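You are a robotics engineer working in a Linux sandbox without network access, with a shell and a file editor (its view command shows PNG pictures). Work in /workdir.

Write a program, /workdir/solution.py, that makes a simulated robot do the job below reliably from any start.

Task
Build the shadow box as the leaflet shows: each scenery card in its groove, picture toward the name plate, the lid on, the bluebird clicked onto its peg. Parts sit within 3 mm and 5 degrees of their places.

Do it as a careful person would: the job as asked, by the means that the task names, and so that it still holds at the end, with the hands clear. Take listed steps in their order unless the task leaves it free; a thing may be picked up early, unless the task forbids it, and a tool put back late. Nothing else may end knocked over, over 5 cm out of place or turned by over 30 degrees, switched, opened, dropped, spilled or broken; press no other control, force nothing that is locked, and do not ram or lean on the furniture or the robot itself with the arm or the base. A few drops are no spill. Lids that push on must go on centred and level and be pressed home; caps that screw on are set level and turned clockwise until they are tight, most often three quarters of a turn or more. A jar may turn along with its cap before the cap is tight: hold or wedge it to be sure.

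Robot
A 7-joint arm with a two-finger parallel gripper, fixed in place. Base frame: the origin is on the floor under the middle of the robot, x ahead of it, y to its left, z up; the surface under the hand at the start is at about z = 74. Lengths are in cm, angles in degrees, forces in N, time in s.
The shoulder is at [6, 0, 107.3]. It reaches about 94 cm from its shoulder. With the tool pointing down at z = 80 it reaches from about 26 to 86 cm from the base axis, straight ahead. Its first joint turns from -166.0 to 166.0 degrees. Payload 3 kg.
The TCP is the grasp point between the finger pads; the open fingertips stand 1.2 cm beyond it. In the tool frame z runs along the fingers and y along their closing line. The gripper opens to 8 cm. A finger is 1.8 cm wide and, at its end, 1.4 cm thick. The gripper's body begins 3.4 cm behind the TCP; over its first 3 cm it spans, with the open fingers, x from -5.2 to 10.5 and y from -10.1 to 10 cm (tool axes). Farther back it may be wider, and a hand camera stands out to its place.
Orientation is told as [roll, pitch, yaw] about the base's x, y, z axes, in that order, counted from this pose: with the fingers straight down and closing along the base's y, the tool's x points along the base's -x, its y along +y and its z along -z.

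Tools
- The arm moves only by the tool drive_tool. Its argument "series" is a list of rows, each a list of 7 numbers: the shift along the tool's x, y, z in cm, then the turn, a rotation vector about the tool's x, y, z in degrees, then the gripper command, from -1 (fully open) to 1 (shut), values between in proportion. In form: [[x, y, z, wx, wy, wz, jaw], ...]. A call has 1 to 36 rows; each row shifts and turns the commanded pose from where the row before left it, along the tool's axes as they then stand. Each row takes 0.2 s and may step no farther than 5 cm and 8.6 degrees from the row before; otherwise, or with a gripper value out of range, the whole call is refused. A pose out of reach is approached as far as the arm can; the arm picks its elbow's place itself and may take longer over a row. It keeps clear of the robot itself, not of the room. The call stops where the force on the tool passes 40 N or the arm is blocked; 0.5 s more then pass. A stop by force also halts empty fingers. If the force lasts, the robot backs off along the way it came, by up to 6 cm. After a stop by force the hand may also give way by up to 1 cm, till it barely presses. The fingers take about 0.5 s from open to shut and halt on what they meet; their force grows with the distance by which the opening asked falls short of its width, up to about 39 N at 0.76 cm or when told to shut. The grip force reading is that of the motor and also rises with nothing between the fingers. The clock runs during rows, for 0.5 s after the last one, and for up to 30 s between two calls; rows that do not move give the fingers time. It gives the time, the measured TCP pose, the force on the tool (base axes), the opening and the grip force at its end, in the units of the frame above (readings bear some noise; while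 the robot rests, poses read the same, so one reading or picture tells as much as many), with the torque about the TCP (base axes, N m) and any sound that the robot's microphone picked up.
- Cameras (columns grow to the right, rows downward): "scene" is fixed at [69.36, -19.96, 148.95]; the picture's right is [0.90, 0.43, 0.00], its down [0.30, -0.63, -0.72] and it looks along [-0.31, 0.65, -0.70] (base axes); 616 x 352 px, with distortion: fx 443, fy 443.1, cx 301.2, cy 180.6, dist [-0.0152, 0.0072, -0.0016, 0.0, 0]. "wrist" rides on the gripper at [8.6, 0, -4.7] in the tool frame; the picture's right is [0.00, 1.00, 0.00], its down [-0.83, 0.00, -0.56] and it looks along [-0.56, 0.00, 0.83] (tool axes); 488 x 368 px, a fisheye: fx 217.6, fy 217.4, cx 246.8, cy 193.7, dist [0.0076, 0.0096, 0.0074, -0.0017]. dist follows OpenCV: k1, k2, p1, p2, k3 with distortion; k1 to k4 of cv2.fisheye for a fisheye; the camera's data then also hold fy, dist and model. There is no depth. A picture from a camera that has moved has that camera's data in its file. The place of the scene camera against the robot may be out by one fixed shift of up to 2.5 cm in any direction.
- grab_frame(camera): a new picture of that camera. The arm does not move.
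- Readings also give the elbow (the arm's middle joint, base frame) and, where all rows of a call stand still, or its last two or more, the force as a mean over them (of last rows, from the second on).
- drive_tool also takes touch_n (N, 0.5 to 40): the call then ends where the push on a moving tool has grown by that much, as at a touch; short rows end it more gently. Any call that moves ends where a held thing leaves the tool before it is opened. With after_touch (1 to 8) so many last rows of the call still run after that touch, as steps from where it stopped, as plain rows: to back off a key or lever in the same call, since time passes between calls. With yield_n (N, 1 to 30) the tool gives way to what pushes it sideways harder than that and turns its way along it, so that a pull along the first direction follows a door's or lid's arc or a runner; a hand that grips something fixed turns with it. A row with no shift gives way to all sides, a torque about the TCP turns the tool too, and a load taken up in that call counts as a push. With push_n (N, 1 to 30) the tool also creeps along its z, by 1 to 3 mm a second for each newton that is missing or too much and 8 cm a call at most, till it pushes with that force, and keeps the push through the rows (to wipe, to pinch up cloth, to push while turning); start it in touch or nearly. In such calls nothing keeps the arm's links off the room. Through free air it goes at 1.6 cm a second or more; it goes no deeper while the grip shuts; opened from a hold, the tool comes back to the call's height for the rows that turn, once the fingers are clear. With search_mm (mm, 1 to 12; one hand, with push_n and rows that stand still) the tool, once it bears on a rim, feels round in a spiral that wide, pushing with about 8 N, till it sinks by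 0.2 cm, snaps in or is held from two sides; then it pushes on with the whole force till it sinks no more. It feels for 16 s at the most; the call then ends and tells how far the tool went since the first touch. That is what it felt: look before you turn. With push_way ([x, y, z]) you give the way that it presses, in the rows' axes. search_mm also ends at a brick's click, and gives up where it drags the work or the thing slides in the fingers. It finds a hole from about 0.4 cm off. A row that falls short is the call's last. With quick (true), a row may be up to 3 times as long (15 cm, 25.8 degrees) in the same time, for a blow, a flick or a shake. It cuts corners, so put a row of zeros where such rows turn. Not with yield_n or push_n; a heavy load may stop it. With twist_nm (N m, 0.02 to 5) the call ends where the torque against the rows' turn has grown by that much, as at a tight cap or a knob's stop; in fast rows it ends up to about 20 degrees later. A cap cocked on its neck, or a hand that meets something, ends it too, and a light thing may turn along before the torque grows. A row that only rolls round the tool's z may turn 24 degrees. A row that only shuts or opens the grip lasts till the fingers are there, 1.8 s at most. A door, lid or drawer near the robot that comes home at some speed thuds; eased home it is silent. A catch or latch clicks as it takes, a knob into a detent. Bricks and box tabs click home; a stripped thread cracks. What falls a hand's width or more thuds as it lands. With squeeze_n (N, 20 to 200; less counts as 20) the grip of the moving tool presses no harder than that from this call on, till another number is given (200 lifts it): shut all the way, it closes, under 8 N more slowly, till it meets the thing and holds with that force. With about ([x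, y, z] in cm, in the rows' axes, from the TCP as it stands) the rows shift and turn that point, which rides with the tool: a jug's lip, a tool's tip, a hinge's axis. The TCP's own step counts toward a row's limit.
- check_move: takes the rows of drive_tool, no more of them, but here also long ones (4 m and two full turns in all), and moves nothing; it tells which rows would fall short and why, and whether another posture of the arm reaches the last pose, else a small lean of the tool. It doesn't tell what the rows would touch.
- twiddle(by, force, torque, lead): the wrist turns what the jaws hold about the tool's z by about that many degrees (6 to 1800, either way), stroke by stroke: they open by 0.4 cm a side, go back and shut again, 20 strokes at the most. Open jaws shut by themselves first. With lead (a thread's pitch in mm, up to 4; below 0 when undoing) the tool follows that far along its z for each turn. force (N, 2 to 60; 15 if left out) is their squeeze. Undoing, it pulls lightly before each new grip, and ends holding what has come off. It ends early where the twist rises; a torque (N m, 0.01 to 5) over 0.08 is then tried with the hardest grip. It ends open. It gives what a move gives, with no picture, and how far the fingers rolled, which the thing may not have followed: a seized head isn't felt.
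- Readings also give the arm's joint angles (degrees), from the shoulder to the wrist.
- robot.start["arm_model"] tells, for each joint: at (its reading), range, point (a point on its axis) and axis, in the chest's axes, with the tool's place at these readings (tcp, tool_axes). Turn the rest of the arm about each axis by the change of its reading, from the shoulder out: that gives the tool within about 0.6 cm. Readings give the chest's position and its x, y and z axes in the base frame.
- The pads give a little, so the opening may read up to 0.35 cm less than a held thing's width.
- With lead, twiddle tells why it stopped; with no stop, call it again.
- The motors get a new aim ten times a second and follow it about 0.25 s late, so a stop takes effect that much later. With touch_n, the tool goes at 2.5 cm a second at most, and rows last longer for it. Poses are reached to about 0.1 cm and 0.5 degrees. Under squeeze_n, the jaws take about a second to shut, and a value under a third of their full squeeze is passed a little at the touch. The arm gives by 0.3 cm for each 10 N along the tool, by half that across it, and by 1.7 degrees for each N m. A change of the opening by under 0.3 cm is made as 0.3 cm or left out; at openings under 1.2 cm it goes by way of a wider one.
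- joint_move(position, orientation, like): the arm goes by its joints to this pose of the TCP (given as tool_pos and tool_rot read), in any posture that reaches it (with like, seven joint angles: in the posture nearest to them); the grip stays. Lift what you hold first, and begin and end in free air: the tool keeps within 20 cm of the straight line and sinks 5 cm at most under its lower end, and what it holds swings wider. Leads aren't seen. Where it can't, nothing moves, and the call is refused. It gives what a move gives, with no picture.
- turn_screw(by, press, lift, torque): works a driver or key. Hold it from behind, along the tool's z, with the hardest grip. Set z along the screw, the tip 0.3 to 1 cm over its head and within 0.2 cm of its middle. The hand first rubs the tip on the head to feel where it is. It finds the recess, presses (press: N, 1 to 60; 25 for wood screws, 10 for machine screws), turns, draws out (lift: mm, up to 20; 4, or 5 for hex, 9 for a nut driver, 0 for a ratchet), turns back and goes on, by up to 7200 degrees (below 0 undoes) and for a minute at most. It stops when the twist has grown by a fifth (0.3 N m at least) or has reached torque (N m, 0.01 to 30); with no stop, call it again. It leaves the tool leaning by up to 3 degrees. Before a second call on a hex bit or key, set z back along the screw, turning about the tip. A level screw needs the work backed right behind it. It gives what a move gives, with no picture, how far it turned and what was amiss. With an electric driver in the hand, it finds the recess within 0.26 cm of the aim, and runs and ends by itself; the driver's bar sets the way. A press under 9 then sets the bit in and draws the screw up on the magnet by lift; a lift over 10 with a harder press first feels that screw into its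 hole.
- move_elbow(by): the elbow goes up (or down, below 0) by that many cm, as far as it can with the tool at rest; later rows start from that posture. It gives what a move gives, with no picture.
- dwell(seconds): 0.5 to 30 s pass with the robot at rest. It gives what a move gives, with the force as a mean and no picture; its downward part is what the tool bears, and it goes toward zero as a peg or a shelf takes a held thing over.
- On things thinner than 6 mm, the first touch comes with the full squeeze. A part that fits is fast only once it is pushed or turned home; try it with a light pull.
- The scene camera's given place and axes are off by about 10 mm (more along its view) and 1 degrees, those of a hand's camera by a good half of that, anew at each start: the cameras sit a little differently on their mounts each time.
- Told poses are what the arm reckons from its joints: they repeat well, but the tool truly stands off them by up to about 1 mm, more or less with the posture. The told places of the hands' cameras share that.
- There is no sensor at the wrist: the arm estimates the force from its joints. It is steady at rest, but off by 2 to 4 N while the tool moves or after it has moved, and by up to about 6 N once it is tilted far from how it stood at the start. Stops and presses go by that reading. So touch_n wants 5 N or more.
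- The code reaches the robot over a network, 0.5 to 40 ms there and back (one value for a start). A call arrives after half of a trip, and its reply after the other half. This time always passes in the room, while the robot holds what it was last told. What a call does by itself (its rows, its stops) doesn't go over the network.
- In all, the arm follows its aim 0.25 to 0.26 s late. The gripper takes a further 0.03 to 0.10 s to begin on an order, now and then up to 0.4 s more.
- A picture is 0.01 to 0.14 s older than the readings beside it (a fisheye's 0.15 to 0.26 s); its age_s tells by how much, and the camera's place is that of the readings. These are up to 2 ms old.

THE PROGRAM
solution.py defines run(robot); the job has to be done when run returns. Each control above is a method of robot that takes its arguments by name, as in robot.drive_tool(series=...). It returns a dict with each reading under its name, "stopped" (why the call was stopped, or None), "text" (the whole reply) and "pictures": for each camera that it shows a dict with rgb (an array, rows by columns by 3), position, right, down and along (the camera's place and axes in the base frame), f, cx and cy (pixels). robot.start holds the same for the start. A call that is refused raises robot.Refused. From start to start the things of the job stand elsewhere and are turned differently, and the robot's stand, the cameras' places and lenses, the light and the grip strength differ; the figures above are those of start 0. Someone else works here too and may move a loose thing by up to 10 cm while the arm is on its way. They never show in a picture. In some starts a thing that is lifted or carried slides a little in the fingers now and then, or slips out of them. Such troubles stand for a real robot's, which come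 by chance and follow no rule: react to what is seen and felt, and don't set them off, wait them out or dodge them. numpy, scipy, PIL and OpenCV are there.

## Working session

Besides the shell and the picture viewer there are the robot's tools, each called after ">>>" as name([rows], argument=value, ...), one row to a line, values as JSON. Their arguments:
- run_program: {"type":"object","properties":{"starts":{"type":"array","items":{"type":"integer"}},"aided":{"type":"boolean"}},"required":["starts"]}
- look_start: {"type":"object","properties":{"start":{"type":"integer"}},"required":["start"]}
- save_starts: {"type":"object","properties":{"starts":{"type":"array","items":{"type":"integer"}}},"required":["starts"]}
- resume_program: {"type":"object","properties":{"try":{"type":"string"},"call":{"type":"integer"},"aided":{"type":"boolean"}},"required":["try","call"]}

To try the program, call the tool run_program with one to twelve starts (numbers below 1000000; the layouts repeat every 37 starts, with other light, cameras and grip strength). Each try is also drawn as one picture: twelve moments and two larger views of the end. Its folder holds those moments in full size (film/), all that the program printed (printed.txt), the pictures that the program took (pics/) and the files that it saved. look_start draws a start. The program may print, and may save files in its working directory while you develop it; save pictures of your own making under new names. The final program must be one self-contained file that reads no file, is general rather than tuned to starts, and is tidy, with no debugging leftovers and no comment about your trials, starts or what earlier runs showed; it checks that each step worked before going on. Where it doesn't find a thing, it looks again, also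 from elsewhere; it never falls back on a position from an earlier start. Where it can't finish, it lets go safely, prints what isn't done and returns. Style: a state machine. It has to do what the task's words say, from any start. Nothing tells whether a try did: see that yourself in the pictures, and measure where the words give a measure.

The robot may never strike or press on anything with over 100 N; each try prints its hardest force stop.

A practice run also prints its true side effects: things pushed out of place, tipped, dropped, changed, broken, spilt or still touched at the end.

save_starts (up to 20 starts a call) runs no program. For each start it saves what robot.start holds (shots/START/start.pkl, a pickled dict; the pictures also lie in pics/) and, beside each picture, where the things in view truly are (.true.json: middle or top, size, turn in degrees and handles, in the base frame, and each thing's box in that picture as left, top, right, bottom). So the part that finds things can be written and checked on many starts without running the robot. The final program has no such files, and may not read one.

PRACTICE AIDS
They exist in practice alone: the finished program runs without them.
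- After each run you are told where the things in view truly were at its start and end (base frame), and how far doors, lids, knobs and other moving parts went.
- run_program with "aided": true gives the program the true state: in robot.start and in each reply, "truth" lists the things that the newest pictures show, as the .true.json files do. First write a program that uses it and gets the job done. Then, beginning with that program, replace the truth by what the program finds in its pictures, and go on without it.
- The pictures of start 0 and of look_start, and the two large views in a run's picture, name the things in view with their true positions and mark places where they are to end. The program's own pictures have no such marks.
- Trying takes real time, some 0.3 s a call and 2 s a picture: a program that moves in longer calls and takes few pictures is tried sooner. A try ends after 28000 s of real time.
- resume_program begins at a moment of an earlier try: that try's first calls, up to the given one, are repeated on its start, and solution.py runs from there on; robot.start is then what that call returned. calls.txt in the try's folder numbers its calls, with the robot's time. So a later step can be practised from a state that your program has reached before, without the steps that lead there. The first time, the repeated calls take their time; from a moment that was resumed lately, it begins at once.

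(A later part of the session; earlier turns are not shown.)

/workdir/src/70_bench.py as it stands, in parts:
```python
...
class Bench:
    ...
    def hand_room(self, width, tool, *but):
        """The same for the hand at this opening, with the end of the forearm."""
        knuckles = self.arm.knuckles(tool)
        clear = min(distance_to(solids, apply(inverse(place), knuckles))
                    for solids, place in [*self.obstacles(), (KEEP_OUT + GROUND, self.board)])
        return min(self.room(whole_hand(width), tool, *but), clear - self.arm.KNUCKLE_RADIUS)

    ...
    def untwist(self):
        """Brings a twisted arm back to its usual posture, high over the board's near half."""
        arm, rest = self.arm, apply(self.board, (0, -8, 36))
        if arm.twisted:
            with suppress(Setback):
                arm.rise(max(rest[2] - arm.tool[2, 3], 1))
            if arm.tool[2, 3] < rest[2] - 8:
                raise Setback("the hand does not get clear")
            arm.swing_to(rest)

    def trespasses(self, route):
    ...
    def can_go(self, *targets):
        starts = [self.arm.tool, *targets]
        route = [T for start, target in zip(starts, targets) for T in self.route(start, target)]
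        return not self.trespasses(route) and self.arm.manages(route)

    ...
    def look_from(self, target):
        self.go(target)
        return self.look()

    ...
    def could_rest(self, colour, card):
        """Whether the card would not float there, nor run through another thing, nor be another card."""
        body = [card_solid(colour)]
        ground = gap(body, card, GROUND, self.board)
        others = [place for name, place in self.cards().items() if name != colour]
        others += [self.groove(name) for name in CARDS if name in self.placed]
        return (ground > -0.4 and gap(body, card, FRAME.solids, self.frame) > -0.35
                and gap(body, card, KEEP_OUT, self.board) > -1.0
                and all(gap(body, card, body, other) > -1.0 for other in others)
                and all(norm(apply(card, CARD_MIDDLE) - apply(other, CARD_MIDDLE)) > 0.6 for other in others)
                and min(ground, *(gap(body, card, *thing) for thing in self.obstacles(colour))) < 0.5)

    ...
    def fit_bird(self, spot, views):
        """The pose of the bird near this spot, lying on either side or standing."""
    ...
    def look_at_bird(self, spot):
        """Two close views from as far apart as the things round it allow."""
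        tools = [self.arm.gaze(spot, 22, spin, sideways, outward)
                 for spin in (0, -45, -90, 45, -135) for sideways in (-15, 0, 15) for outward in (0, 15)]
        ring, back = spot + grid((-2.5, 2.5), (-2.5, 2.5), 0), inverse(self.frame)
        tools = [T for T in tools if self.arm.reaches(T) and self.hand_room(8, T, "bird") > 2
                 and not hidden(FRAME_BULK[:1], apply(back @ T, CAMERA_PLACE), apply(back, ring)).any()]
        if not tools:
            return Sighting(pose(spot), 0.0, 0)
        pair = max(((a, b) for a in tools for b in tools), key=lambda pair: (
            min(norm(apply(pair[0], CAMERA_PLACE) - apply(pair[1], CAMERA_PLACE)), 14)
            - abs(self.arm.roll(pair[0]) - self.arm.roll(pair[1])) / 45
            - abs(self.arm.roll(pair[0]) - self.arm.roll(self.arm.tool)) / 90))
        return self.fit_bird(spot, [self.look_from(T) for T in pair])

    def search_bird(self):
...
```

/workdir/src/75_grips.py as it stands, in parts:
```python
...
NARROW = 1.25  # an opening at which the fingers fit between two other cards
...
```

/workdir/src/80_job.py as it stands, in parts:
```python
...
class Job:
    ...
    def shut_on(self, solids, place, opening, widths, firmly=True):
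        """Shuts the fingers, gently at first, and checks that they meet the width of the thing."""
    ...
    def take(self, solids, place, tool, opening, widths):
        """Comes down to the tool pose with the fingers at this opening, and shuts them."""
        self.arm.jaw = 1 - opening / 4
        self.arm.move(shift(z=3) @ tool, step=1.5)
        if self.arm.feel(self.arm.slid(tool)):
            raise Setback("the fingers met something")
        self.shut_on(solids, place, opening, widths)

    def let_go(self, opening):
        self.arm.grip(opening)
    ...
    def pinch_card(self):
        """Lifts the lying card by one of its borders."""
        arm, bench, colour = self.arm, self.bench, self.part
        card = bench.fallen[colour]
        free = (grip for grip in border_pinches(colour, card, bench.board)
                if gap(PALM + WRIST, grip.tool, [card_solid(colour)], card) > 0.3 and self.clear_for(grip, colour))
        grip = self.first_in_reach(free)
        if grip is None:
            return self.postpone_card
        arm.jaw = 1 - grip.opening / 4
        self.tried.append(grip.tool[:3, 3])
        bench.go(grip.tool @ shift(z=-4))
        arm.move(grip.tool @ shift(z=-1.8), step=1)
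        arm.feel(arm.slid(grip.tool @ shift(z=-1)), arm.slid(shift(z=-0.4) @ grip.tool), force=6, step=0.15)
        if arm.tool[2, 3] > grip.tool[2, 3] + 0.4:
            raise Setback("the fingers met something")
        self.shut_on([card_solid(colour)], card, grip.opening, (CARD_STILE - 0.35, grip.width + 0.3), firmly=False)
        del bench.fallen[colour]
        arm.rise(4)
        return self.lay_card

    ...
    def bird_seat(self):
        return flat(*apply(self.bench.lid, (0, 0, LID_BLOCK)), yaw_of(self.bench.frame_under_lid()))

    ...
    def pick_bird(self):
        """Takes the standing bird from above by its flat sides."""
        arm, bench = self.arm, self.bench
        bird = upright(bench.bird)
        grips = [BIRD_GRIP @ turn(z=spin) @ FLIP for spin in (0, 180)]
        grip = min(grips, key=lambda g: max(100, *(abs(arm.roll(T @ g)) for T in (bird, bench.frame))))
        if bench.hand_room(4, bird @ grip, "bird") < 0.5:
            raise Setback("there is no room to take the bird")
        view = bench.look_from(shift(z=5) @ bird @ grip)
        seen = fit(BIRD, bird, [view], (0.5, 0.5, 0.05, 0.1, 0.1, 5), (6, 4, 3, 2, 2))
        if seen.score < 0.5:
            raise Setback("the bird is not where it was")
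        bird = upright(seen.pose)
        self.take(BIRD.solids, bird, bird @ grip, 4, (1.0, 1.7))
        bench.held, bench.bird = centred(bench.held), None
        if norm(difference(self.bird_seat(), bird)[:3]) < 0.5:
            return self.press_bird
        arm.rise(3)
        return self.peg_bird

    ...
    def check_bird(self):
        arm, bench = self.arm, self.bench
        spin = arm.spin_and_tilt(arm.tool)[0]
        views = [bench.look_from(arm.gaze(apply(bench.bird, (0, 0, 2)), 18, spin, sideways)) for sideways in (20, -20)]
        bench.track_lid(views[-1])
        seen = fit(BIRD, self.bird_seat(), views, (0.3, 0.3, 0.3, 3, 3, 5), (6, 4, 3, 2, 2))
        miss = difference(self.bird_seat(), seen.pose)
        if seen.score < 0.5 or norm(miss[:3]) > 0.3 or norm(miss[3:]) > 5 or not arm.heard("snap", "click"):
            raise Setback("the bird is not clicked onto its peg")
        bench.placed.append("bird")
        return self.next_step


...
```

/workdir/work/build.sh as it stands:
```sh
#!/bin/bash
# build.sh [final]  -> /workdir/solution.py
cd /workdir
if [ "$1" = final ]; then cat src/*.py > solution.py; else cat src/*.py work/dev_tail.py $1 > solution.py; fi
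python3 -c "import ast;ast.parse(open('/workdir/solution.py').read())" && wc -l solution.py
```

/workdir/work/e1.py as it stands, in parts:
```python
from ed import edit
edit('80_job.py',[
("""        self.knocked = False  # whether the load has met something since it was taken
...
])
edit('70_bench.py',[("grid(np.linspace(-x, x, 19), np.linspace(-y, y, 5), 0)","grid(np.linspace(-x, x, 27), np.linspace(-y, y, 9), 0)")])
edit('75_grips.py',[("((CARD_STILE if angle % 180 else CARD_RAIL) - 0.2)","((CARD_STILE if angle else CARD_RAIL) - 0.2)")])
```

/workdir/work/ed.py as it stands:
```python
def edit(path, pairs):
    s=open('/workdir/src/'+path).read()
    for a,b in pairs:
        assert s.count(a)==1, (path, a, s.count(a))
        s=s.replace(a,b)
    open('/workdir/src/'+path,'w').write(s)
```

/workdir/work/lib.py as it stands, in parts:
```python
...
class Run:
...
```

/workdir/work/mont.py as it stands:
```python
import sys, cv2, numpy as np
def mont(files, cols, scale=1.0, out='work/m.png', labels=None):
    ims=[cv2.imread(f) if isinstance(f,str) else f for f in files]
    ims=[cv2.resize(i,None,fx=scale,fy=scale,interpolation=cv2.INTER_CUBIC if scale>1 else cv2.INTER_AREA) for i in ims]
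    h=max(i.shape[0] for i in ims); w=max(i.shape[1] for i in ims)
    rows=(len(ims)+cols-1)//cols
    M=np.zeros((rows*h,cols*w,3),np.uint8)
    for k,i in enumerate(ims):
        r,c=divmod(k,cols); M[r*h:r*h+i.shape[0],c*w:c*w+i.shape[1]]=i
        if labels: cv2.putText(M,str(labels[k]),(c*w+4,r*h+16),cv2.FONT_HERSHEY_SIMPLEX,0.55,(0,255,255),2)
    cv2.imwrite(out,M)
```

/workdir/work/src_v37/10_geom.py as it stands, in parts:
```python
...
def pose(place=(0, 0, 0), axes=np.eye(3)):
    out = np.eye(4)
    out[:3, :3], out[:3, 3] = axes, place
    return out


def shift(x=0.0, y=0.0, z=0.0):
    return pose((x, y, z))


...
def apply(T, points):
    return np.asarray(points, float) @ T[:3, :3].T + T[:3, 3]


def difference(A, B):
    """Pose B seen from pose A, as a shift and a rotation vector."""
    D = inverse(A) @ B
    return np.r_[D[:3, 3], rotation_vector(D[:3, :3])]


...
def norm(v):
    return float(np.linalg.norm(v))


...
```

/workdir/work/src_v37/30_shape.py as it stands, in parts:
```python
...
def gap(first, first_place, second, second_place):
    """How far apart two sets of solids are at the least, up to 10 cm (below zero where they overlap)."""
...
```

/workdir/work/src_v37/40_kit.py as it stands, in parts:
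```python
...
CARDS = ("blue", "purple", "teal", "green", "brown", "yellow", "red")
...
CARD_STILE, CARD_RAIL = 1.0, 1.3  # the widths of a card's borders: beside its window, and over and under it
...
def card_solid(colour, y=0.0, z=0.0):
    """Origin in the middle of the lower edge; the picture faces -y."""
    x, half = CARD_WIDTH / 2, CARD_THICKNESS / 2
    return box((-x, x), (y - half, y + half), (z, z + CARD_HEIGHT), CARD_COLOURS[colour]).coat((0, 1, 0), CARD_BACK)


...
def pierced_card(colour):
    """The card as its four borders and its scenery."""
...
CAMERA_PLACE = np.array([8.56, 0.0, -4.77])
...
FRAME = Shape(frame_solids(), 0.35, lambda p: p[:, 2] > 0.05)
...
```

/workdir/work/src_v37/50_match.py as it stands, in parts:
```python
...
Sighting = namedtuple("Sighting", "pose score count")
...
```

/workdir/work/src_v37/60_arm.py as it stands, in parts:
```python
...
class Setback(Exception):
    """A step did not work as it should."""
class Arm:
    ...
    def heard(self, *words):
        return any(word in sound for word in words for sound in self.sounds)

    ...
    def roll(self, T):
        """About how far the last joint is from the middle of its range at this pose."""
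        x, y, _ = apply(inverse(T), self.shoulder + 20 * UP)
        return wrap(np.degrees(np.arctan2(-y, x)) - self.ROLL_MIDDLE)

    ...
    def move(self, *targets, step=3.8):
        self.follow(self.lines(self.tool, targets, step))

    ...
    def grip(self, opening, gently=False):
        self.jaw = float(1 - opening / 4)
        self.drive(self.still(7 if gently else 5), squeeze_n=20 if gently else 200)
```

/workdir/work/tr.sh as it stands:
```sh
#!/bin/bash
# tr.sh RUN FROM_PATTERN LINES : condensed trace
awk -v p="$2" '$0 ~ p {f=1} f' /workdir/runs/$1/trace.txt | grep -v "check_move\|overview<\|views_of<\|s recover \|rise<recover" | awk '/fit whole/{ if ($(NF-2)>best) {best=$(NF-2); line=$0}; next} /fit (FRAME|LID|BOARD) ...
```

```bash
cd /workdir; work/tr.sh 041_start1040 "pick_card brown" 24 | cut -c1-200; echo;  work/tr.sh 041_start1034 "press_bird" 20 | cut -c1-200
```

```text
== [23] pick_card brown @168
#170 308s pick_card 9r  p[8.86, 48.57, 92.13] r[0.1, 0.1, 136.2] F[0.9, -0.3, 0.4] w7.99 q7 -50.0  
#172 309s pick_card 4r  p[11.76, 51.51, 91.14] r[0.1, 0.0, 136.2] F[-1.3, -0.7, 0.1] w7.99 q7 -54.9  
  fit brown v[41, 42] pick_card at [13.22 53.34 74.89] yaw -42.64 lean 3.40 moved [-0.19 -0.14  0.03  0.6  -0.    1.16] score 0.28 n 464
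  fit brown v[41, 42] pick_card at [13.23 53.28 74.9 ] yaw -43.62 lean 2.87 moved [-0.14 -0.18  0.04 -0.87 -0.    0.18] score 0.30 n 459
  fit brown v[41, 42] pick_card at [13.53 53.69 74.85] yaw -40.89 lean 2.60 moved [-0.2   0.32 -0.    2.6  -0.01  2.91] score 0.38 n 461
  fit brown v[41, 42] pick_card at [13.46 53.38 74.85] yaw -43.75 lean 3.25 moved [-0.04  0.05 -0.    1.25 -0.    0.05] score 0.91 n 437
  fit brown v[41, 42] pick_card at [13.46 53.38 74.85] yaw -43.75 lean 3.26 moved [-0.04  0.05 -0.01 -0.74  0.    0.05] score 0.91 n 437
#174 311s take<pick_card 6r  p[13.4, 53.37, 87.19] r[0.0, 0.0, 136.2] F[-0.1, -0.8, 0.4] w2.41 q7 -58.1  
#175 313s feel<take<pick_card 7r {t: 8.0} p[13.52, 53.37, 84.18] r[0.0, 0.0, 136.2] F[-0.5, -0.8, 0.2] w2.41 q7 -59.0  
#176 316s grip<shut_on<take 7r {sq: 20} p[13.5, 53.34, 84.19] r[0.1, 0.0, 136.3] F[-1.1, -1.6, 0.3] w0.18 q7 -59.1  
#177 317s grip<shut_on<take 5r {sq: 200} p[13.5, 53.34, 84.19] r[0.1, 0.0, 136.3] F[-1.1, -1.6, 0.2] w0.18 q7 -59.1  
#178 319s pick_card 7r  p[13.53, 53.36, 86.43] r[0.0, 0.0, 136.3] F[-0.8, 0.2, -0.9] w0.18 q7 -58.2  
== [24] slot_card brown @178
#179 320s slot_card 13r  p[13.5, 53.29, 97.7] r[0.0, 0.0, 136.2] F[-1.0, 0.1, -0.4] w0.0 q7 -55.0 stopped in row 4: the held thing left the tool; the commanded pose is now the measured one 
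!! SETBACK slot_card brown stopped in row 4: the held thing left the tool; the commanded pose is now the measured one
brown: stopped in row 4: the held thing left the tool; the commanded pose is now the measured one
== [25] recover brown @179
  fit BOARD v[43, 44, 45] fitted<track_board<recover at [34.09 48.09 74.86] yaw -43.80 lean 0.06 moved [ 0.01  0.01  0.    0.06 -0.02 -0.  ] score 0.96 n 1396
== [26] find_card brown @188
  fit whole brown v[49, 50, 51] search_card at [61.47 50.67 67.97] yaw 147.32 lean 40.63 moved [ 0.34 -0.93 -1.82 -5.55  1.3   0.35] score 0.59 n 602
!! SETBACK find_card brown the card is not in sight
brown: the card is not in sight
== [27] recover brown @212

== [35] press_bird bird @260
#261 436s press<press_bird 10r {t: 8} p[42.56, 32.93, 91.83] r[0.1, 0.3, 135.3] F[-0.2, 0.2, 1.9] w1.39 q7 -94.0 TOUCH@5
#262 438s grip<let_go<press_bird 5r {sq: 200} p[42.56, 32.93, 91.84] r[0.1, 0.3, 135.3] F[-0.1, 0.2, 1.2] w3.98 q7 -94.0  
#263 440s rise<press_bird 8r  p[42.61, 32.94, 99.88] r[0.1, 0.3, 135.3] F[1.1, -0.4, 0.8] w3.98 q7 -92.1  
== [36] check_bird bird @263
#264 442s check_bird 5r  p[43.73, 31.46, 103.48] r[-1.3, -19.9, 135.4] F[-0.1, 0.8, 0.5] w3.98 q7 -112.8  
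#266 444s check_bird 8r  p[38.27, 37.58, 101.86] r[1.2, 20.1, 135.4] F[-1.0, 0.1, 2.0] w3.98 q7 -67.0  
  fit LID v[71] track_lid<check_bird at [42.56 32.88 85.83] yaw -44.99 lean 0.16 moved [-0.02 -0.02 -0.02  0.22  0.07  0.03] score 0.87 n 520
  fit BIRD v[70, 71] check_bird at [42.68 32.79 89.52] yaw -44.91 lean 0.12 moved [ 0.14  0.03  0.29 -0.08  0.1   0.08] score 0.76 n 332
!! SETBACK check_bird bird the bird is not clicked onto its peg
bird: the bird is not clicked onto its peg
== [37] recover bird @267
  fit BOARD v[72, 73, 74] fitted<track_board<recover at [41.54 31.72 74.8 ] yaw -44.99 lean 0.06 moved [ 0.02  0.01  0.01 -0.01  0.06  0.01] score 0.96 n 1560
== [38] find_bird bird @276
#277 461s look_at_bird<search_bird<find_bird 29r  p[22.48, 19.87, 98.29] r[-5.6, 14.8, 153.1] F[-0.9, 0.1, 1.1] w7.99 q7 -48.5  
!! SETBACK find_bird bird a pose is out of reach
bird: a pose is out of reach
== [39] recover bird @277
  fit BOARD v[75, 76, 77] fitted<track_board<recover at [41.53 31.73 74.8 ] yaw -45.01 lean 0.09 moved [-0.01 -0.    0.    0.09  0.01 -0.02] score 0.94 n 1514
== [40] find_bird bird @286
```

```bash
cd /workdir; grep -h "fit BIRD.*check_bird" runs/03[4-9]*/trace.txt runs/04*/trace.txt | sed 's/.*moved//' | awk '{printf "%s | ", $0; if (NR%2==0) print ""}' | cut -c1-170; echo; echo picks $(cat runs/03*/trace.txt runs/04*/trace.txt | grep -c "grip<shut_on<take 7r"); grep -l "shut_on.*passed its limit" runs/*/trace.txt; cd work; cat > t74.py <<'E'
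from lib import *
r=Run('041_start1034'); print(r.C[113][2]['text'][:900])
import collections
rows=[]
for d in sorted(glob.glob('/workdir/runs/0[34][0-9]_*/trace.txt')):
    L=open(d).read().split('\n'); best=None
    for l in L:
        if l.startswith('=='): best=None
        if 'fit ' in l and ' pick_card at' in l:
            sc=float(l.split('score')[1].split()[0]); le=float(l.split('lean')[1].split()[0]); c=l.split()[1]
            if best is None or sc>best[0]: best=(sc,le,c)
        if 'grip<shut_on<take 7r' in l and best: rows.append((best[2],best[1],'limit' in l)); best=None
for c in CARDS: a=np.array([x[1] for x in rows if x[0]==c]); print(c,len(a),np.histogram(a,[0,1,2,2.7,3.1,4,9])[0])
E
python3 t74.py
```

```text
 [ 0.13  0.    0.19  0.57 -0.    0.12] score 0.80 n 412 |  [-0.01  0.05 -0.    0.36  0.81 -0.79] score 0.70 n 465 | 
 [-0.    0.04 -0.08  0.36  0.08 -0.28] score 0.82 n 341 |  [ 0.08 -0.01  0.05  0.39  0.43  0.11] score 0.80 n 416 | 
 [-0.    0.02  0.04  0.32  0.2  -0.41] score 0.80 n 440 |  [-0.   -0.01  0.04 -0.34  0.6  -0.24] score 0.81 n 532 | 
 [ 0.   -0.03  0.04 -0.36  0.66  0.07] score 0.75 n 496 |  [-0.01 -0.    0.01 -0.49  0.74 -0.54] score 0.80 n 543 | 
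 [ 0.12  0.02  0.17 -0.35  0.09 -0.24] score 0.83 n 497 |  [ 0.02  0.01  0.05  0.36  0.66 -0.25] score 0.75 n 554 | 
 [0.01 0.01 0.1  0.51 0.41 0.15] score 0.84 n 413 |  [-0.01  0.    0.17  0.    0.71 -0.03] score 0.81 n 511 | 
 [-0.   -0.    0.08  0.11  0.97  0.39] score 0.72 n 555 |  [0.02 0.02 0.07 0.4  0.56 0.31] score 0.74 n 556 | 
 [-0.02 -0.08  0.08 -0.91  1.2  -0.4 ] score 0.67 n 551 |  [-0.02 -0.   -0.04 -0.36  0.55 -0.4 ] score 0.66 n 355 | 
 [ 0.14  0.03  0.29 -0.08  0.1   0.08] score 0.76 n 332 |  [-0.04 -0.05  0.14 -1.05  0.37 -0.39] score 0.70 n 582 | 
 [-0.02 -0.01  0.08 -0.09 -0.06 -0.22] score 0.82 n 355 |  [ 0.03 -0.02  0.09  0.48  0.62 -0.37] score 0.74 n 551 | 
 [-0.07  0.02  0.16 -0.12  1.03 -0.78] score 0.76 n 584 |  [ 0.08 -0.03  0.13 -0.91  0.13 -0.25] score 0.75 n 423 | 
 [-0.05  0.03  0.03  0.13  1.43 -0.24] score 0.81 n 354 | 

picks 517
runs/041_start1034/trace.txt
runs/041_start1041/trace.txt
time_s: 183.8
tool_pos: [21.04, 37.44, 84.12]
tool_rot: [0.1, -0.2, 134.8]
contact_force: [-1.3, -0.2, 2.5]
mean force: [-1.02, -0.92, 3.17]
moment: [-0.07, -0.24, -0.07]
width: 0.2
grasp_force: 0.4
joint angles: [67.1, 4.6, 1.0, 155.6, 0.4, 19.9, -67.1]
elbow: [10.0, 9.9, 138.1]
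joints allow a turn about the tool's z of: [190.0, -140.0]
chest position: [0.01, -0.01, 107.29]
chest axes: [[1.0, 0.0, 0.0], [0.0, 1.0, 0.0], [0.0, 0.0, 1.0]]
stops so far: 1, the hardest at 40 N
stopped in row 1: the force on the tool passed its limit at 40 N (the readings are from after the stop); the commanded pose is now the measured one
blue 52 [52  0  0  0  0  0]
purple 53 [51  2  0  0  0  0]
teal 52 [52  0  0  0  0  0]
green 51 [51  0  0  0  0  0]
brown 50 [ 1  0 13 29  7  0]
yellow 49 [49  0  0  0  0  0]
red 47 [ 0  1  0  6 40  0]
```

```bash
cd /workdir/work; cat > /workdir/solution.py <<'E'
def run(robot):
    r = robot.drive_tool(series=[[0.0]*6+[1.0]]*7, squeeze_n=20)
    print(r['tool_pos'], r['width'], r['grasp_force'], r['contact_force'], r['stopped'])
E
```

```text
(no output)
```

>>> resume_program(try="041_start1034", call=113)

```text
start 1034: the program ran to its end; ended at 184 s after 1 calls; force stops 1, the hardest at 40 N; side effects: scene branch is still touched; picture: runs/042_start1034/film.png
truly, at the start (base frame, cm): shadow box frame middle [42.0, 32.1, 80.7], turned -45.0 degrees; blue scenery card middle [24.6, 63.5, 79.9], turned -45.0 degrees; purple scenery card middle [26.0, 42.3, 79.9], turned -45.0 degrees; teal scenery card middle [14.7, 53.6, 79.9], turned -45.0 degrees; green scenery card middle [35.9, 52.2, 79.9], turned -45.0 degrees; brown scenery card middle [20.9, 37.3, 79.9], turned -45.0 degrees; yellow scenery card middle [19.6, 58.6, 79.9], turned -45.0 degrees; red scenery card middle [30.8, 47.1, 79.9], turned -45.0 degrees; shadow box lid middle [57.8, 18.3, 77.1], turned -45.0 degrees; wooden bluebird middle [63.5, -1.3, 75.9], turned 41.0 degrees
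truly, at the end (base frame, cm): shadow box frame middle [42.0, 32.2, 80.7], turned -45.0 degrees; blue scenery card middle [47.7, 38.0, 81.5], turned -45.0 degrees; purple scenery card middle [46.0, 36.2, 81.5], turned -45.0 degrees; teal scenery card middle [44.3, 34.6, 81.5], turned -45.0 degrees; green scenery card middle [42.7, 32.9, 81.5], turned -44.0 degrees; brown scenery card middle [21.0, 37.5, 80.0], turned -45.0 degrees; yellow scenery card middle [19.6, 58.6, 79.9], turned -45.0 degrees; red scenery card middle [30.8, 47.1, 79.9], turned -45.0 degrees; shadow box lid middle [57.8, 18.3, 77.1], turned -45.0 degrees; wooden bluebird middle [63.5, -1.3, 75.9], turned 41.0 degrees; shadow box project board middle [41.6, 31.7, 75.2], turned -45.0 degrees
[21.02, 37.45, 84.12] 0.2 0.1 [-1.3, -0.2, 2.5] stopped in row 1: the force on the tool passed its limit at 40 N (the readings are from after the stop); the commanded pose is now the measured one
```

```bash
cd /workdir/work; cat > /workdir/solution.py <<'E'
def run(robot):
    for o, n in ((0.7, 3), (0, 7)):
        r = robot.drive_tool(series=[[0.0]*6+[1 - o / 4]]*n, squeeze_n=20)
        print(r['time_s'], r['tool_pos'], r['width'], r['grasp_force'], r['contact_force'], r['stopped'])
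        if r['stopped']: return
E
```

```text
(no output)
```

>>> resume_program(try="041_start1034", call=113)

```text
start 1034: the program ran to its end; ended at 187 s after 2 calls; force stops 0; side effects: scene branch is still touched; picture: runs/043_start1034/film.png
truly, at the start (base frame, cm): shadow box frame middle [42.0, 32.1, 80.7], turned -45.0 degrees; blue scenery card middle [24.6, 63.5, 79.9], turned -45.0 degrees; purple scenery card middle [26.0, 42.3, 79.9], turned -45.0 degrees; teal scenery card middle [14.7, 53.6, 79.9], turned -45.0 degrees; green scenery card middle [35.9, 52.2, 79.9], turned -45.0 degrees; brown scenery card middle [20.9, 37.3, 79.9], turned -45.0 degrees; yellow scenery card middle [19.6, 58.6, 79.9], turned -45.0 degrees; red scenery card middle [30.8, 47.1, 79.9], turned -45.0 degrees; shadow box lid middle [57.8, 18.3, 77.1], turned -45.0 degrees; wooden bluebird middle [63.5, -1.3, 75.9], turned 41.0 degrees
truly, at the end (base frame, cm): shadow box frame middle [42.0, 32.2, 80.7], turned -45.0 degrees; blue scenery card middle [47.7, 38.0, 81.5], turned -45.0 degrees; purple scenery card middle [46.0, 36.2, 81.5], turned -45.0 degrees; teal scenery card middle [44.3, 34.6, 81.5], turned -45.0 degrees; green scenery card middle [42.7, 32.9, 81.5], turned -44.0 degrees; brown scenery card middle [21.1, 37.4, 79.9], turned -45.0 degrees; yellow scenery card middle [19.6, 58.6, 79.9], turned -45.0 degrees; red scenery card middle [30.8, 47.1, 79.9], turned -45.0 degrees; shadow box lid middle [57.8, 18.3, 77.1], turned -45.0 degrees; wooden bluebird middle [63.5, -1.3, 75.9], turned 41.0 degrees; shadow box project board middle [41.6, 31.7, 75.2], turned -45.0 degrees
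184.5 [21.07, 37.4, 84.13] 0.71 0.0 [-1.1, -0.5, 2.2] None
186.6 [21.05, 37.37, 84.13] 0.2 16.1 [-1.2, -0.6, 2.1] None
```

```bash
cd /workdir/work; cat > e2.py <<'E'
from ed import edit
edit('80_job.py',[
("""            raise Setback("the fingers met something")
        self.shut_on(solids, place, opening, widths)
""","""            raise Setback("the fingers met something")
        self.arm.grip(widths[1] + 0.3, gently=True)
        self.shut_on(solids, place, opening, widths)
"""),
("""Comes down to the tool pose with the fingers at this opening, and shuts them.""","""Comes down to the tool pose with the fingers at this opening, centres the thing with them, and shuts them."""),
("""        with suppress(Setback):
            arm.move(arm.tool @ shift(z=-2 * (not bench.load)), step=0.7)
""","""        with suppress(Setback):
            if not bench.load:
                if arm.jaw == 1:
                    arm.grip(min(arm.width + NARROW, 8))
                arm.move(arm.tool @ shift(z=-2), step=0.7)
"""),
("""        if bench.hand_room(4, bird @ grip, "bird") < 0.5:
""","""        if bench.hand_room(4, bird @ grip, "bird", "lid") < 0.5:
"""),
("""        if norm(difference(self.bird_seat(), bird)[:3]) < 0.5:
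""","""        if norm(difference(self.bird_seat(), bird)[:3]) < 0.6:
"""),
("""        if seen.score < 0.5 or norm(miss[:3]) > 0.3 or norm(miss[3:]) > 5 or not arm.heard("snap", "click"):
""","""        in_place = seen.score > 0.5 and norm(miss[:2]) < 0.3 and abs(miss[2]) < 0.45 and norm(miss[3:]) < 5
        if not (in_place and arm.heard("snap", "click")):
"""),
])
edit('70_bench.py',[
("""        if not tools:
            return Sighting(pose(spot), 0.0, 0)
        pair = max(((a, b) for a in tools for b in tools), key=lambda pair: (
            min(norm(apply(pair[0], CAMERA_PLACE) - apply(pair[1], CAMERA_PLACE)), 14)
            - abs(self.arm.roll(pair[0]) - self.arm.roll(pair[1])) / 45
            - abs(self.arm.roll(pair[0]) - self.arm.roll(self.arm.tool)) / 90))
        return self.fit_bird(spot, [self.look_from(T) for T in pair])
""","""
        def bother(pair):
            first, second, now = map(self.arm.roll, (*pair, self.arm.tool))
            apart = norm(apply(pair[0], CAMERA_PLACE) - apply(pair[1], CAMERA_PLACE))
            return abs(first - second) / 45 + abs(first - now) / 90 - min(apart, 14)

        pair = next((pair for pair in sorted(product(tools, tools), key=bother)[:30] if self.can_go(*pair)), None)
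        if pair is None:
            return Sighting(pose(spot), 0.0, 0)
        return self.fit_bird(spot, [self.look_from(T) for T in pair])
"""),
])
E
python3 e2.py; cd ..; work/tr.sh 041_start1041 "the card is not in its stand" 70 | cut -c1-180 | grep -v "^brown:" | head -60; grep -n "look_at_bird" runs/041_start1034/trace.txt | tail -12 | cut -c1-200
```

```text
!! SETBACK pick_card brown the card is not in its stand
== [18] recover brown @139
  fit BOARD v[38, 39, 40] fitted<track_board<recover at [47.07 44.66 74.87] yaw -47.42 lean 0.06 moved [ 0.04  0.02 -0.01  0.06 -0.01  0.06] score 0.97 n 1282
== [19] find_card brown @148
  fit whole brown v[41, 42, 43] close_sighting at [26.81 51.19 76.78] yaw -48.93 lean 105.60 moved [ 0.14 -0.03  0.15  1.7  -1.01  0.63] score 0.73 n 1202
== [20] lift_card brown @157
== [21] pinch_card brown @157
#159 291s pinch_card 36r  p[22.88, 42.5, 88.84] r[-0.1, -0.1, -48.7] F[-0.3, -0.5, 0.6] w1.96 q7 118.9  
#160 293s pinch_card 5r  p[22.84, 42.44, 79.22] r[0.0, -0.1, -48.6] F[-0.5, -0.8, 1.0] w1.96 q7 117.2  
#161 294s pinch_card 5r  p[22.84, 42.39, 76.93] r[-0.2, -0.1, -49.1] F[0.2, -0.4, 0.8] w1.96 q7 113.2  
#162 298s feel<pinch_card 16r {t: 6} p[22.82, 42.38, 75.24] r[-0.1, -0.1, -49.1] F[-0.3, -0.5, 1.4] w1.96 q7 101.6 TOUCH@15
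#163 299s feel<pinch_card 4r {t: 6} p[22.8, 42.38, 75.24] r[-0.1, -0.1, -49.1] F[-1.1, -1.4, 3.3] w1.96 q7 101.6 TOUCH@3
#164 301s grip<shut_on<pinch_card 7r {sq: 20} p[22.8, 42.38, 75.24] r[-0.1, -0.1, -49.1] F[-0.9, -0.6, 0.2] w1.28 q7 101.6  
#165 303s rise<pinch_card 6r  p[22.76, 42.38, 79.19] r[-0.1, -0.1, -49.1] F[0.0, -1.0, -0.8] w1.28 q7 105.0  
== [22] lay_card brown @165
#168 317s lay_card 36r  p[41.59, 42.82, 92.8] r[-15.7, -0.2, 137.5] F[0.5, -0.6, -0.4] w1.28 q7 -91.3  
  fit FRAME v[44] fit_frame<track_frame<lay_card at [43.38 38.7  74.94] yaw 139.87 lean 0.00 moved [-0.03  0.01 -0.01  0.   -0.    0.3 ] score 0.29 n 182
!! SETBACK lay_card brown the frame is not where it was
== [23] recover brown @169
  fit BOARD v[45, 46, 47] fitted<track_board<recover at [47.09 44.63 74.82] yaw -47.43 lean 0.04 moved [ 0.04 -0.01 -0.05  0.    0.04 -0.01] score 0.97 n 472
== [24] lay_card brown @178
#181 344s lay_card 22r  p[41.46, 42.93, 92.74] r[-15.5, 0.0, 137.1] F[-0.1, 0.1, -0.2] w1.28 q7 -89.4  
  fit FRAME v[48] fit_frame<track_frame<lay_card at [41.77 37.31 74.93] yaw 137.55 lean 0.00 moved [-0.    0.01 -0.   -0.   -0.    0.01] score 0.90 n 56
#183 346s lay_card 6r  p[41.58, 42.85, 89.33] r[-15.5, 0.0, 137.7] F[-0.4, 0.8, 0.5] w1.28 q7 -92.7  
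#184 348s feel<lay_card 7r {t: 8.0} p[41.42, 42.93, 87.79] r[-15.5, 0.0, 137.7] F[0.1, 0.8, 1.6] w1.28 q7 -93.4  
#185 350s grip<let_go<lay_card 5r {sq: 200} p[41.41, 42.93, 87.8] r[-15.5, 0.0, 137.7] F[0.1, 0.9, 1.6] w1.97 q7 -93.4  
#186 352s lay_card 7r  p[40.84, 42.27, 90.58] r[-15.5, 0.0, 137.7] F[0.3, -0.7, 0.6] w1.97 q7 -90.8  
== [25] find_card brown @186
  fit whole brown v[55, 56, 57] close_sighting at [38.33 33.53 86.49] yaw 138.04 lean 89.24 moved [-0.01 -0.24 -0.11 -0.75  0.48  1.88] score 0.69 n 1087
!! SETBACK find_card brown the card is not in sight
== [26] recover brown @210
  fit BOARD v[58, 59, 60] fitted<track_board<recover at [47.04 44.69 74.91] yaw -47.44 lean 0.03 moved [-0.08  0.01  0.09  0.03 -0.01 -0.01] score 0.94 n 1596
== [27] find_card brown @219
  fit whole brown v[61, 62, 63] close_sighting at [38.23 33.51 86.67] yaw 137.55 lean 89.33 moved [ 0.04 -0.06 -0.19 -0.67  0.    0.04] score 0.67 n 1097
== [28] lift_card brown @228
#230 425s lift_card 13r  p[47.41, 43.56, 90.23] r[44.6, 0.1, 137.9] F[0.2, -2.5, 2.5] w2.43 q7 -83.4  
#231 427s lift_card 5r  p[46.26, 42.26, 88.47] r[44.4, -0.3, 137.4] F[1.4, -1.3, 2.1] w2.43 q7 -82.7  
#232 429s feel<lift_card 8r {t: 6} p[45.53, 41.47, 87.39] r[44.0, 0.0, 137.4] F[-0.1, -1.1, 2.6] w2.43 q7 -82.2  
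#233 430s feel<lift_card 5r {t: 6} p[45.01, 40.86, 87.38] r[44.3, 0.4, 137.4] F[0.4, -0.7, 0.9] w2.43 q7 -82.6  
#234 433s grip<lift_card 7r {sq: 20} p[45.01, 40.85, 87.46] r[44.7, 0.4, 137.8] F[-1.0, -1.2, 2.9] w0.83 q7 -82.9  
#235 438s lift_card 22r  p[42.67, 38.34, 94.64] r[44.0, -0.3, 137.3] F[0.6, -1.0, 0.0] w0.14 q7 -83.4  
#236 440s grip<shut_on<lift_card 7r {sq: 20} p[42.67, 38.34, 94.64] r[44.0, -0.3, 137.3] F[0.6, -0.9, 0.1] w0.14 q7 -83.4  
#237 441s grip<shut_on<lift_card 5r {sq: 200} p[42.67, 38.34, 94.64] r[44.0, -0.3, 137.3] F[0.6, -1.1, 0.0] w0.1 q7 -83.4  
#238 443s rise<lift_card 6r  p[42.63, 38.32, 97.63] r[44.0, -0.3, 137.3] F[0.2, -0.9, 0.9] w0.1 q7 -83.6  
== [29] slot_card brown @238
#239 445s slot_card 10r  p[40.43, 41.75, 100.1] r[0.1, 0.3, 138.0] F[0.3, -1.1, 1.0] w0.1 q7 -85.5  
  fit FRAME v[64] fit_frame<track_frame<slot_card at [41.83 37.31 74.93] yaw 137.69 lean 0.01 moved [-0.   -0.   -0.01 -0.01  0.    0.  ] score 0.79 n 1212
  fit held v[64] fit_line<fit_held_card<fit_held_card at [40.44 41.69 89.67] yaw 137.88 lean 0.29 moved [ 0.    0.    0.   -0.06  0.   -0.06] score 0.77 n 285
  fit held v[64] fit_line<fit_held_card<fit_held_card at [40.53 41.59 89.54] yaw 137.85 lean 0.29 moved [ 0.    0.01  0.    0.07  0.   -0.03] score 0.76 n 285
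   HELD [-0.14  0.01 -0.13  0.    0.   -0.09] 0.76
#241 447s slot_card 4r  p[42.49, 40.06, 99.44] r[-0.1, 7.7, 137.9] F[-1.6, 0.4, 1.9] w0.1 q7 -80.1  
  fit FRAME v[65] fit_frame<track_frame<slot_card at [41.83 37.33 74.9 ] yaw 137.66 lean 0.02 moved [-0.   -0.   -0.   -0.01  0.01 -0.  ] score 0.82 n 1022
#243 450s feel<slot_card 11r {t: 10} p[42.53, 40.01, 96.99] r[-0.1, 7.7, 137.9] F[-0.5, -0.1, 2.2] w0.1 q7 -78.6  
#244 452s feel<slot_card 10r {t: 10} p[43.22, 39.28, 95.88] r[0.2, 0.3, 137.8] F[-0.9, 0.3, 1.2] w0.1 q7 -87.4  
#245 456s feel<slot_card 19r {t: 10} p[43.36, 39.15, 87.11] r[-0.1, -0.1, 137.8] F[0.4, 0.3, 3.1] w0.1 q7 -82.8  
#246 458s grip<let_go<slot_card 5r {sq: 200} p[43.32, 39.26, 86.98] r[-0.1, -0.1, 137.8] F[0.5, 1.0, 0.8] w1.21 q7 -82.6  
#247 460s rise<slot_card 8r  p[43.28, 39.24, 95.03] r[-0.1, -0.1, 137.8] F[-0.5, 0.7, -0.4] w1.21 q7 -87.5  
== [30] check_card brown @247
#248 462s check_card 4r  p[47.36, 43.6, 94.92] r[-0.1, -0.1, 137.8] F[-0.7, 0.6, 0.3] w1.21 q7 -84.4  
  fit brown v[66] check_card at [43.48 39.06 76.73] yaw 137.64 lean 0.08 moved [-0.06  0.01  0.28 -0.04 -0.07 -0.02] score 0.78 n 139
499:  fit BIRD v[97, 98] fit_bird<look_at_bird<search_bird at [42.6  32.97 89.23] yaw -44.47 lean 0.92 moved [-0.01  0.03 -0.01  0.55  0.11  0.17] score 0.82 n 421
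500:  fit BIRD v[97, 98] fit_bird<look_at_bird<search_bird at [42.59 32.97 89.23] yaw -44.45 lean 0.90 moved [-0.06 -0.05  0.02 -0.99  0.45 -0.13] score 0.82 n 421
501:  fit BIRD v[97, 98] fit_bird<look_at_bird<search_bird at [42.44 33.06 89.25] yaw 135.16 lean 3.18 moved [ 0.07  0.07  0.03  1.26 -1.67  0.18] score 0.53 n 435
518:#352 593s look_at_bird<search_bird<find_bird 17r  p[12.14, 26.71, 97.37] r[-3.5, 17.7, -170.7] F[-0.9, 0.6, 1.5] w7.99 q7 -59.4  
536:#364 615s look_at_bird<search_bird<find_bird 12r  p[51.06, 14.19, 90.94] r[10.7, 10.5, 147.6] F[-0.7, -0.7, 2.7] w7.99 q7 -108.1  
537:#366 618s look_at_bird<search_bird<find_bird 14r  p[49.32, 5.83, 90.82] r[-15.4, -14.6, 103.8] F[-1.7, -0.4, 2.6] w7.99 q7 -133.8  
538:#368 622s look_at_bird<search_bird<find_bird 17r  p[35.89, 33.25, 105.76] r[0.1, 21.3, 177.1] F[-0.4, 0.4, 1.6] w7.99 q7 -114.9  
539:#370 625s look_at_bird<search_bird<find_bird 9r  p[41.63, 27.91, 106.36] r[-15.2, -15.2, 133.6] F[-0.4, 0.6, 2.1] w7.99 q7 -112.7  
540:  fit BIRD v[107, 108] fit_bird<look_at_bird<search_bird at [42.59 32.94 89.35] yaw -45.03 lean 1.23 moved [-0.03  0.01 -0.01  0.26  0.41  0.12] score 0.81 n 501
541:  fit BIRD v[107, 108] fit_bird<look_at_bird<search_bird at [42.59 32.94 89.35] yaw -45.01 lean 1.28 moved [-0.02  0.01 -0.01  0.22  0.26  0.15] score 0.81 n 501
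542:  fit BIRD v[107, 108] fit_bird<look_at_bird<search_bird at [42.5  33.02 89.36] yaw 135.28 lean 1.29 moved [-0.   -0.    0.    0.02 -0.06 -0.06] score 0.56 n 505
543:  fit BIRD v[107, 108] fit_bird<look_at_bird<search_bird at [42.5  33.02 89.37] yaw 135.27 lean 1.37 moved [ 0.   -0.01  0.01 -0.2  -0.14 -0.06] score 0.57 n 511
```

```bash
cd /workdir/work; cat > e3.py <<'E'
from ed import edit
edit('80_job.py',[
("""        self.shut_on([card_solid(colour)], card, grip.opening, (CARD_STILE - 0.35, grip.width + 0.3), firmly=False)
""","""        self.shut_on(pierced_card(colour), card, grip.opening, (CARD_STILE - 0.35, grip.width + 0.3), firmly=False)
"""),
])
edit('70_bench.py',[("gap(body, card, FRAME.solids, self.frame) > -0.35","gap(body, card, FRAME.solids, self.frame) > -0.5")])
E
python3 e3.py; ls *.py | tr '\n' ' '; grep -l -i scoop *.py; ls ../runs | sed 's/_.*//' | uniq -c | tail -22 | tr '\n' ' '
```

```text
arm_dev.py base_dev.py cams.py dev_patch.py dev_tail.py e.py e1.py e2.py e3.py e4.py e5.py e6.py e7.py ed.py ex1.py ex2.py ex3.py fall.py fitdev.py lib.py m_frame.py m_lid.py m_noise.py mont.py names.py old20.py old30.py r2.py r3.py rect.py resume.py skip_cards.py t1.py t2.py t20.py t21.py t22.py t23.py t24.py t25.py t26.py t3.py t30.py t31.py t32.py t33.py t34.py t35.py t36.py t4.py t40.py t41.py t42.py t43.py t44.py t45.py t46.py t47.py t48.py t49.py t5.py t50.py t51.py t52.py t53.py t6.py t60.py t61.py t62.py t63.py t64.py t65.py t66.py t67.py t68.py t69.py t7.py t70.py t71.py t72.py t73.py t74.py t8.py t9.py t_board.py tab.py x_drop.py x_err.py x_jam.py x_pinch.py x_reach.py       1 022       3 023       6 024       1 025       1 026       1 027       1 028       1 029       1 030      12 031      12 032       3 033       1 034       1 035       1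 036      12 037       1 038       1 039       1 040      12 041       1 042       1 043 
```

```bash
cd /workdir/work
./build.sh
```

```text
2391 solution.py
```

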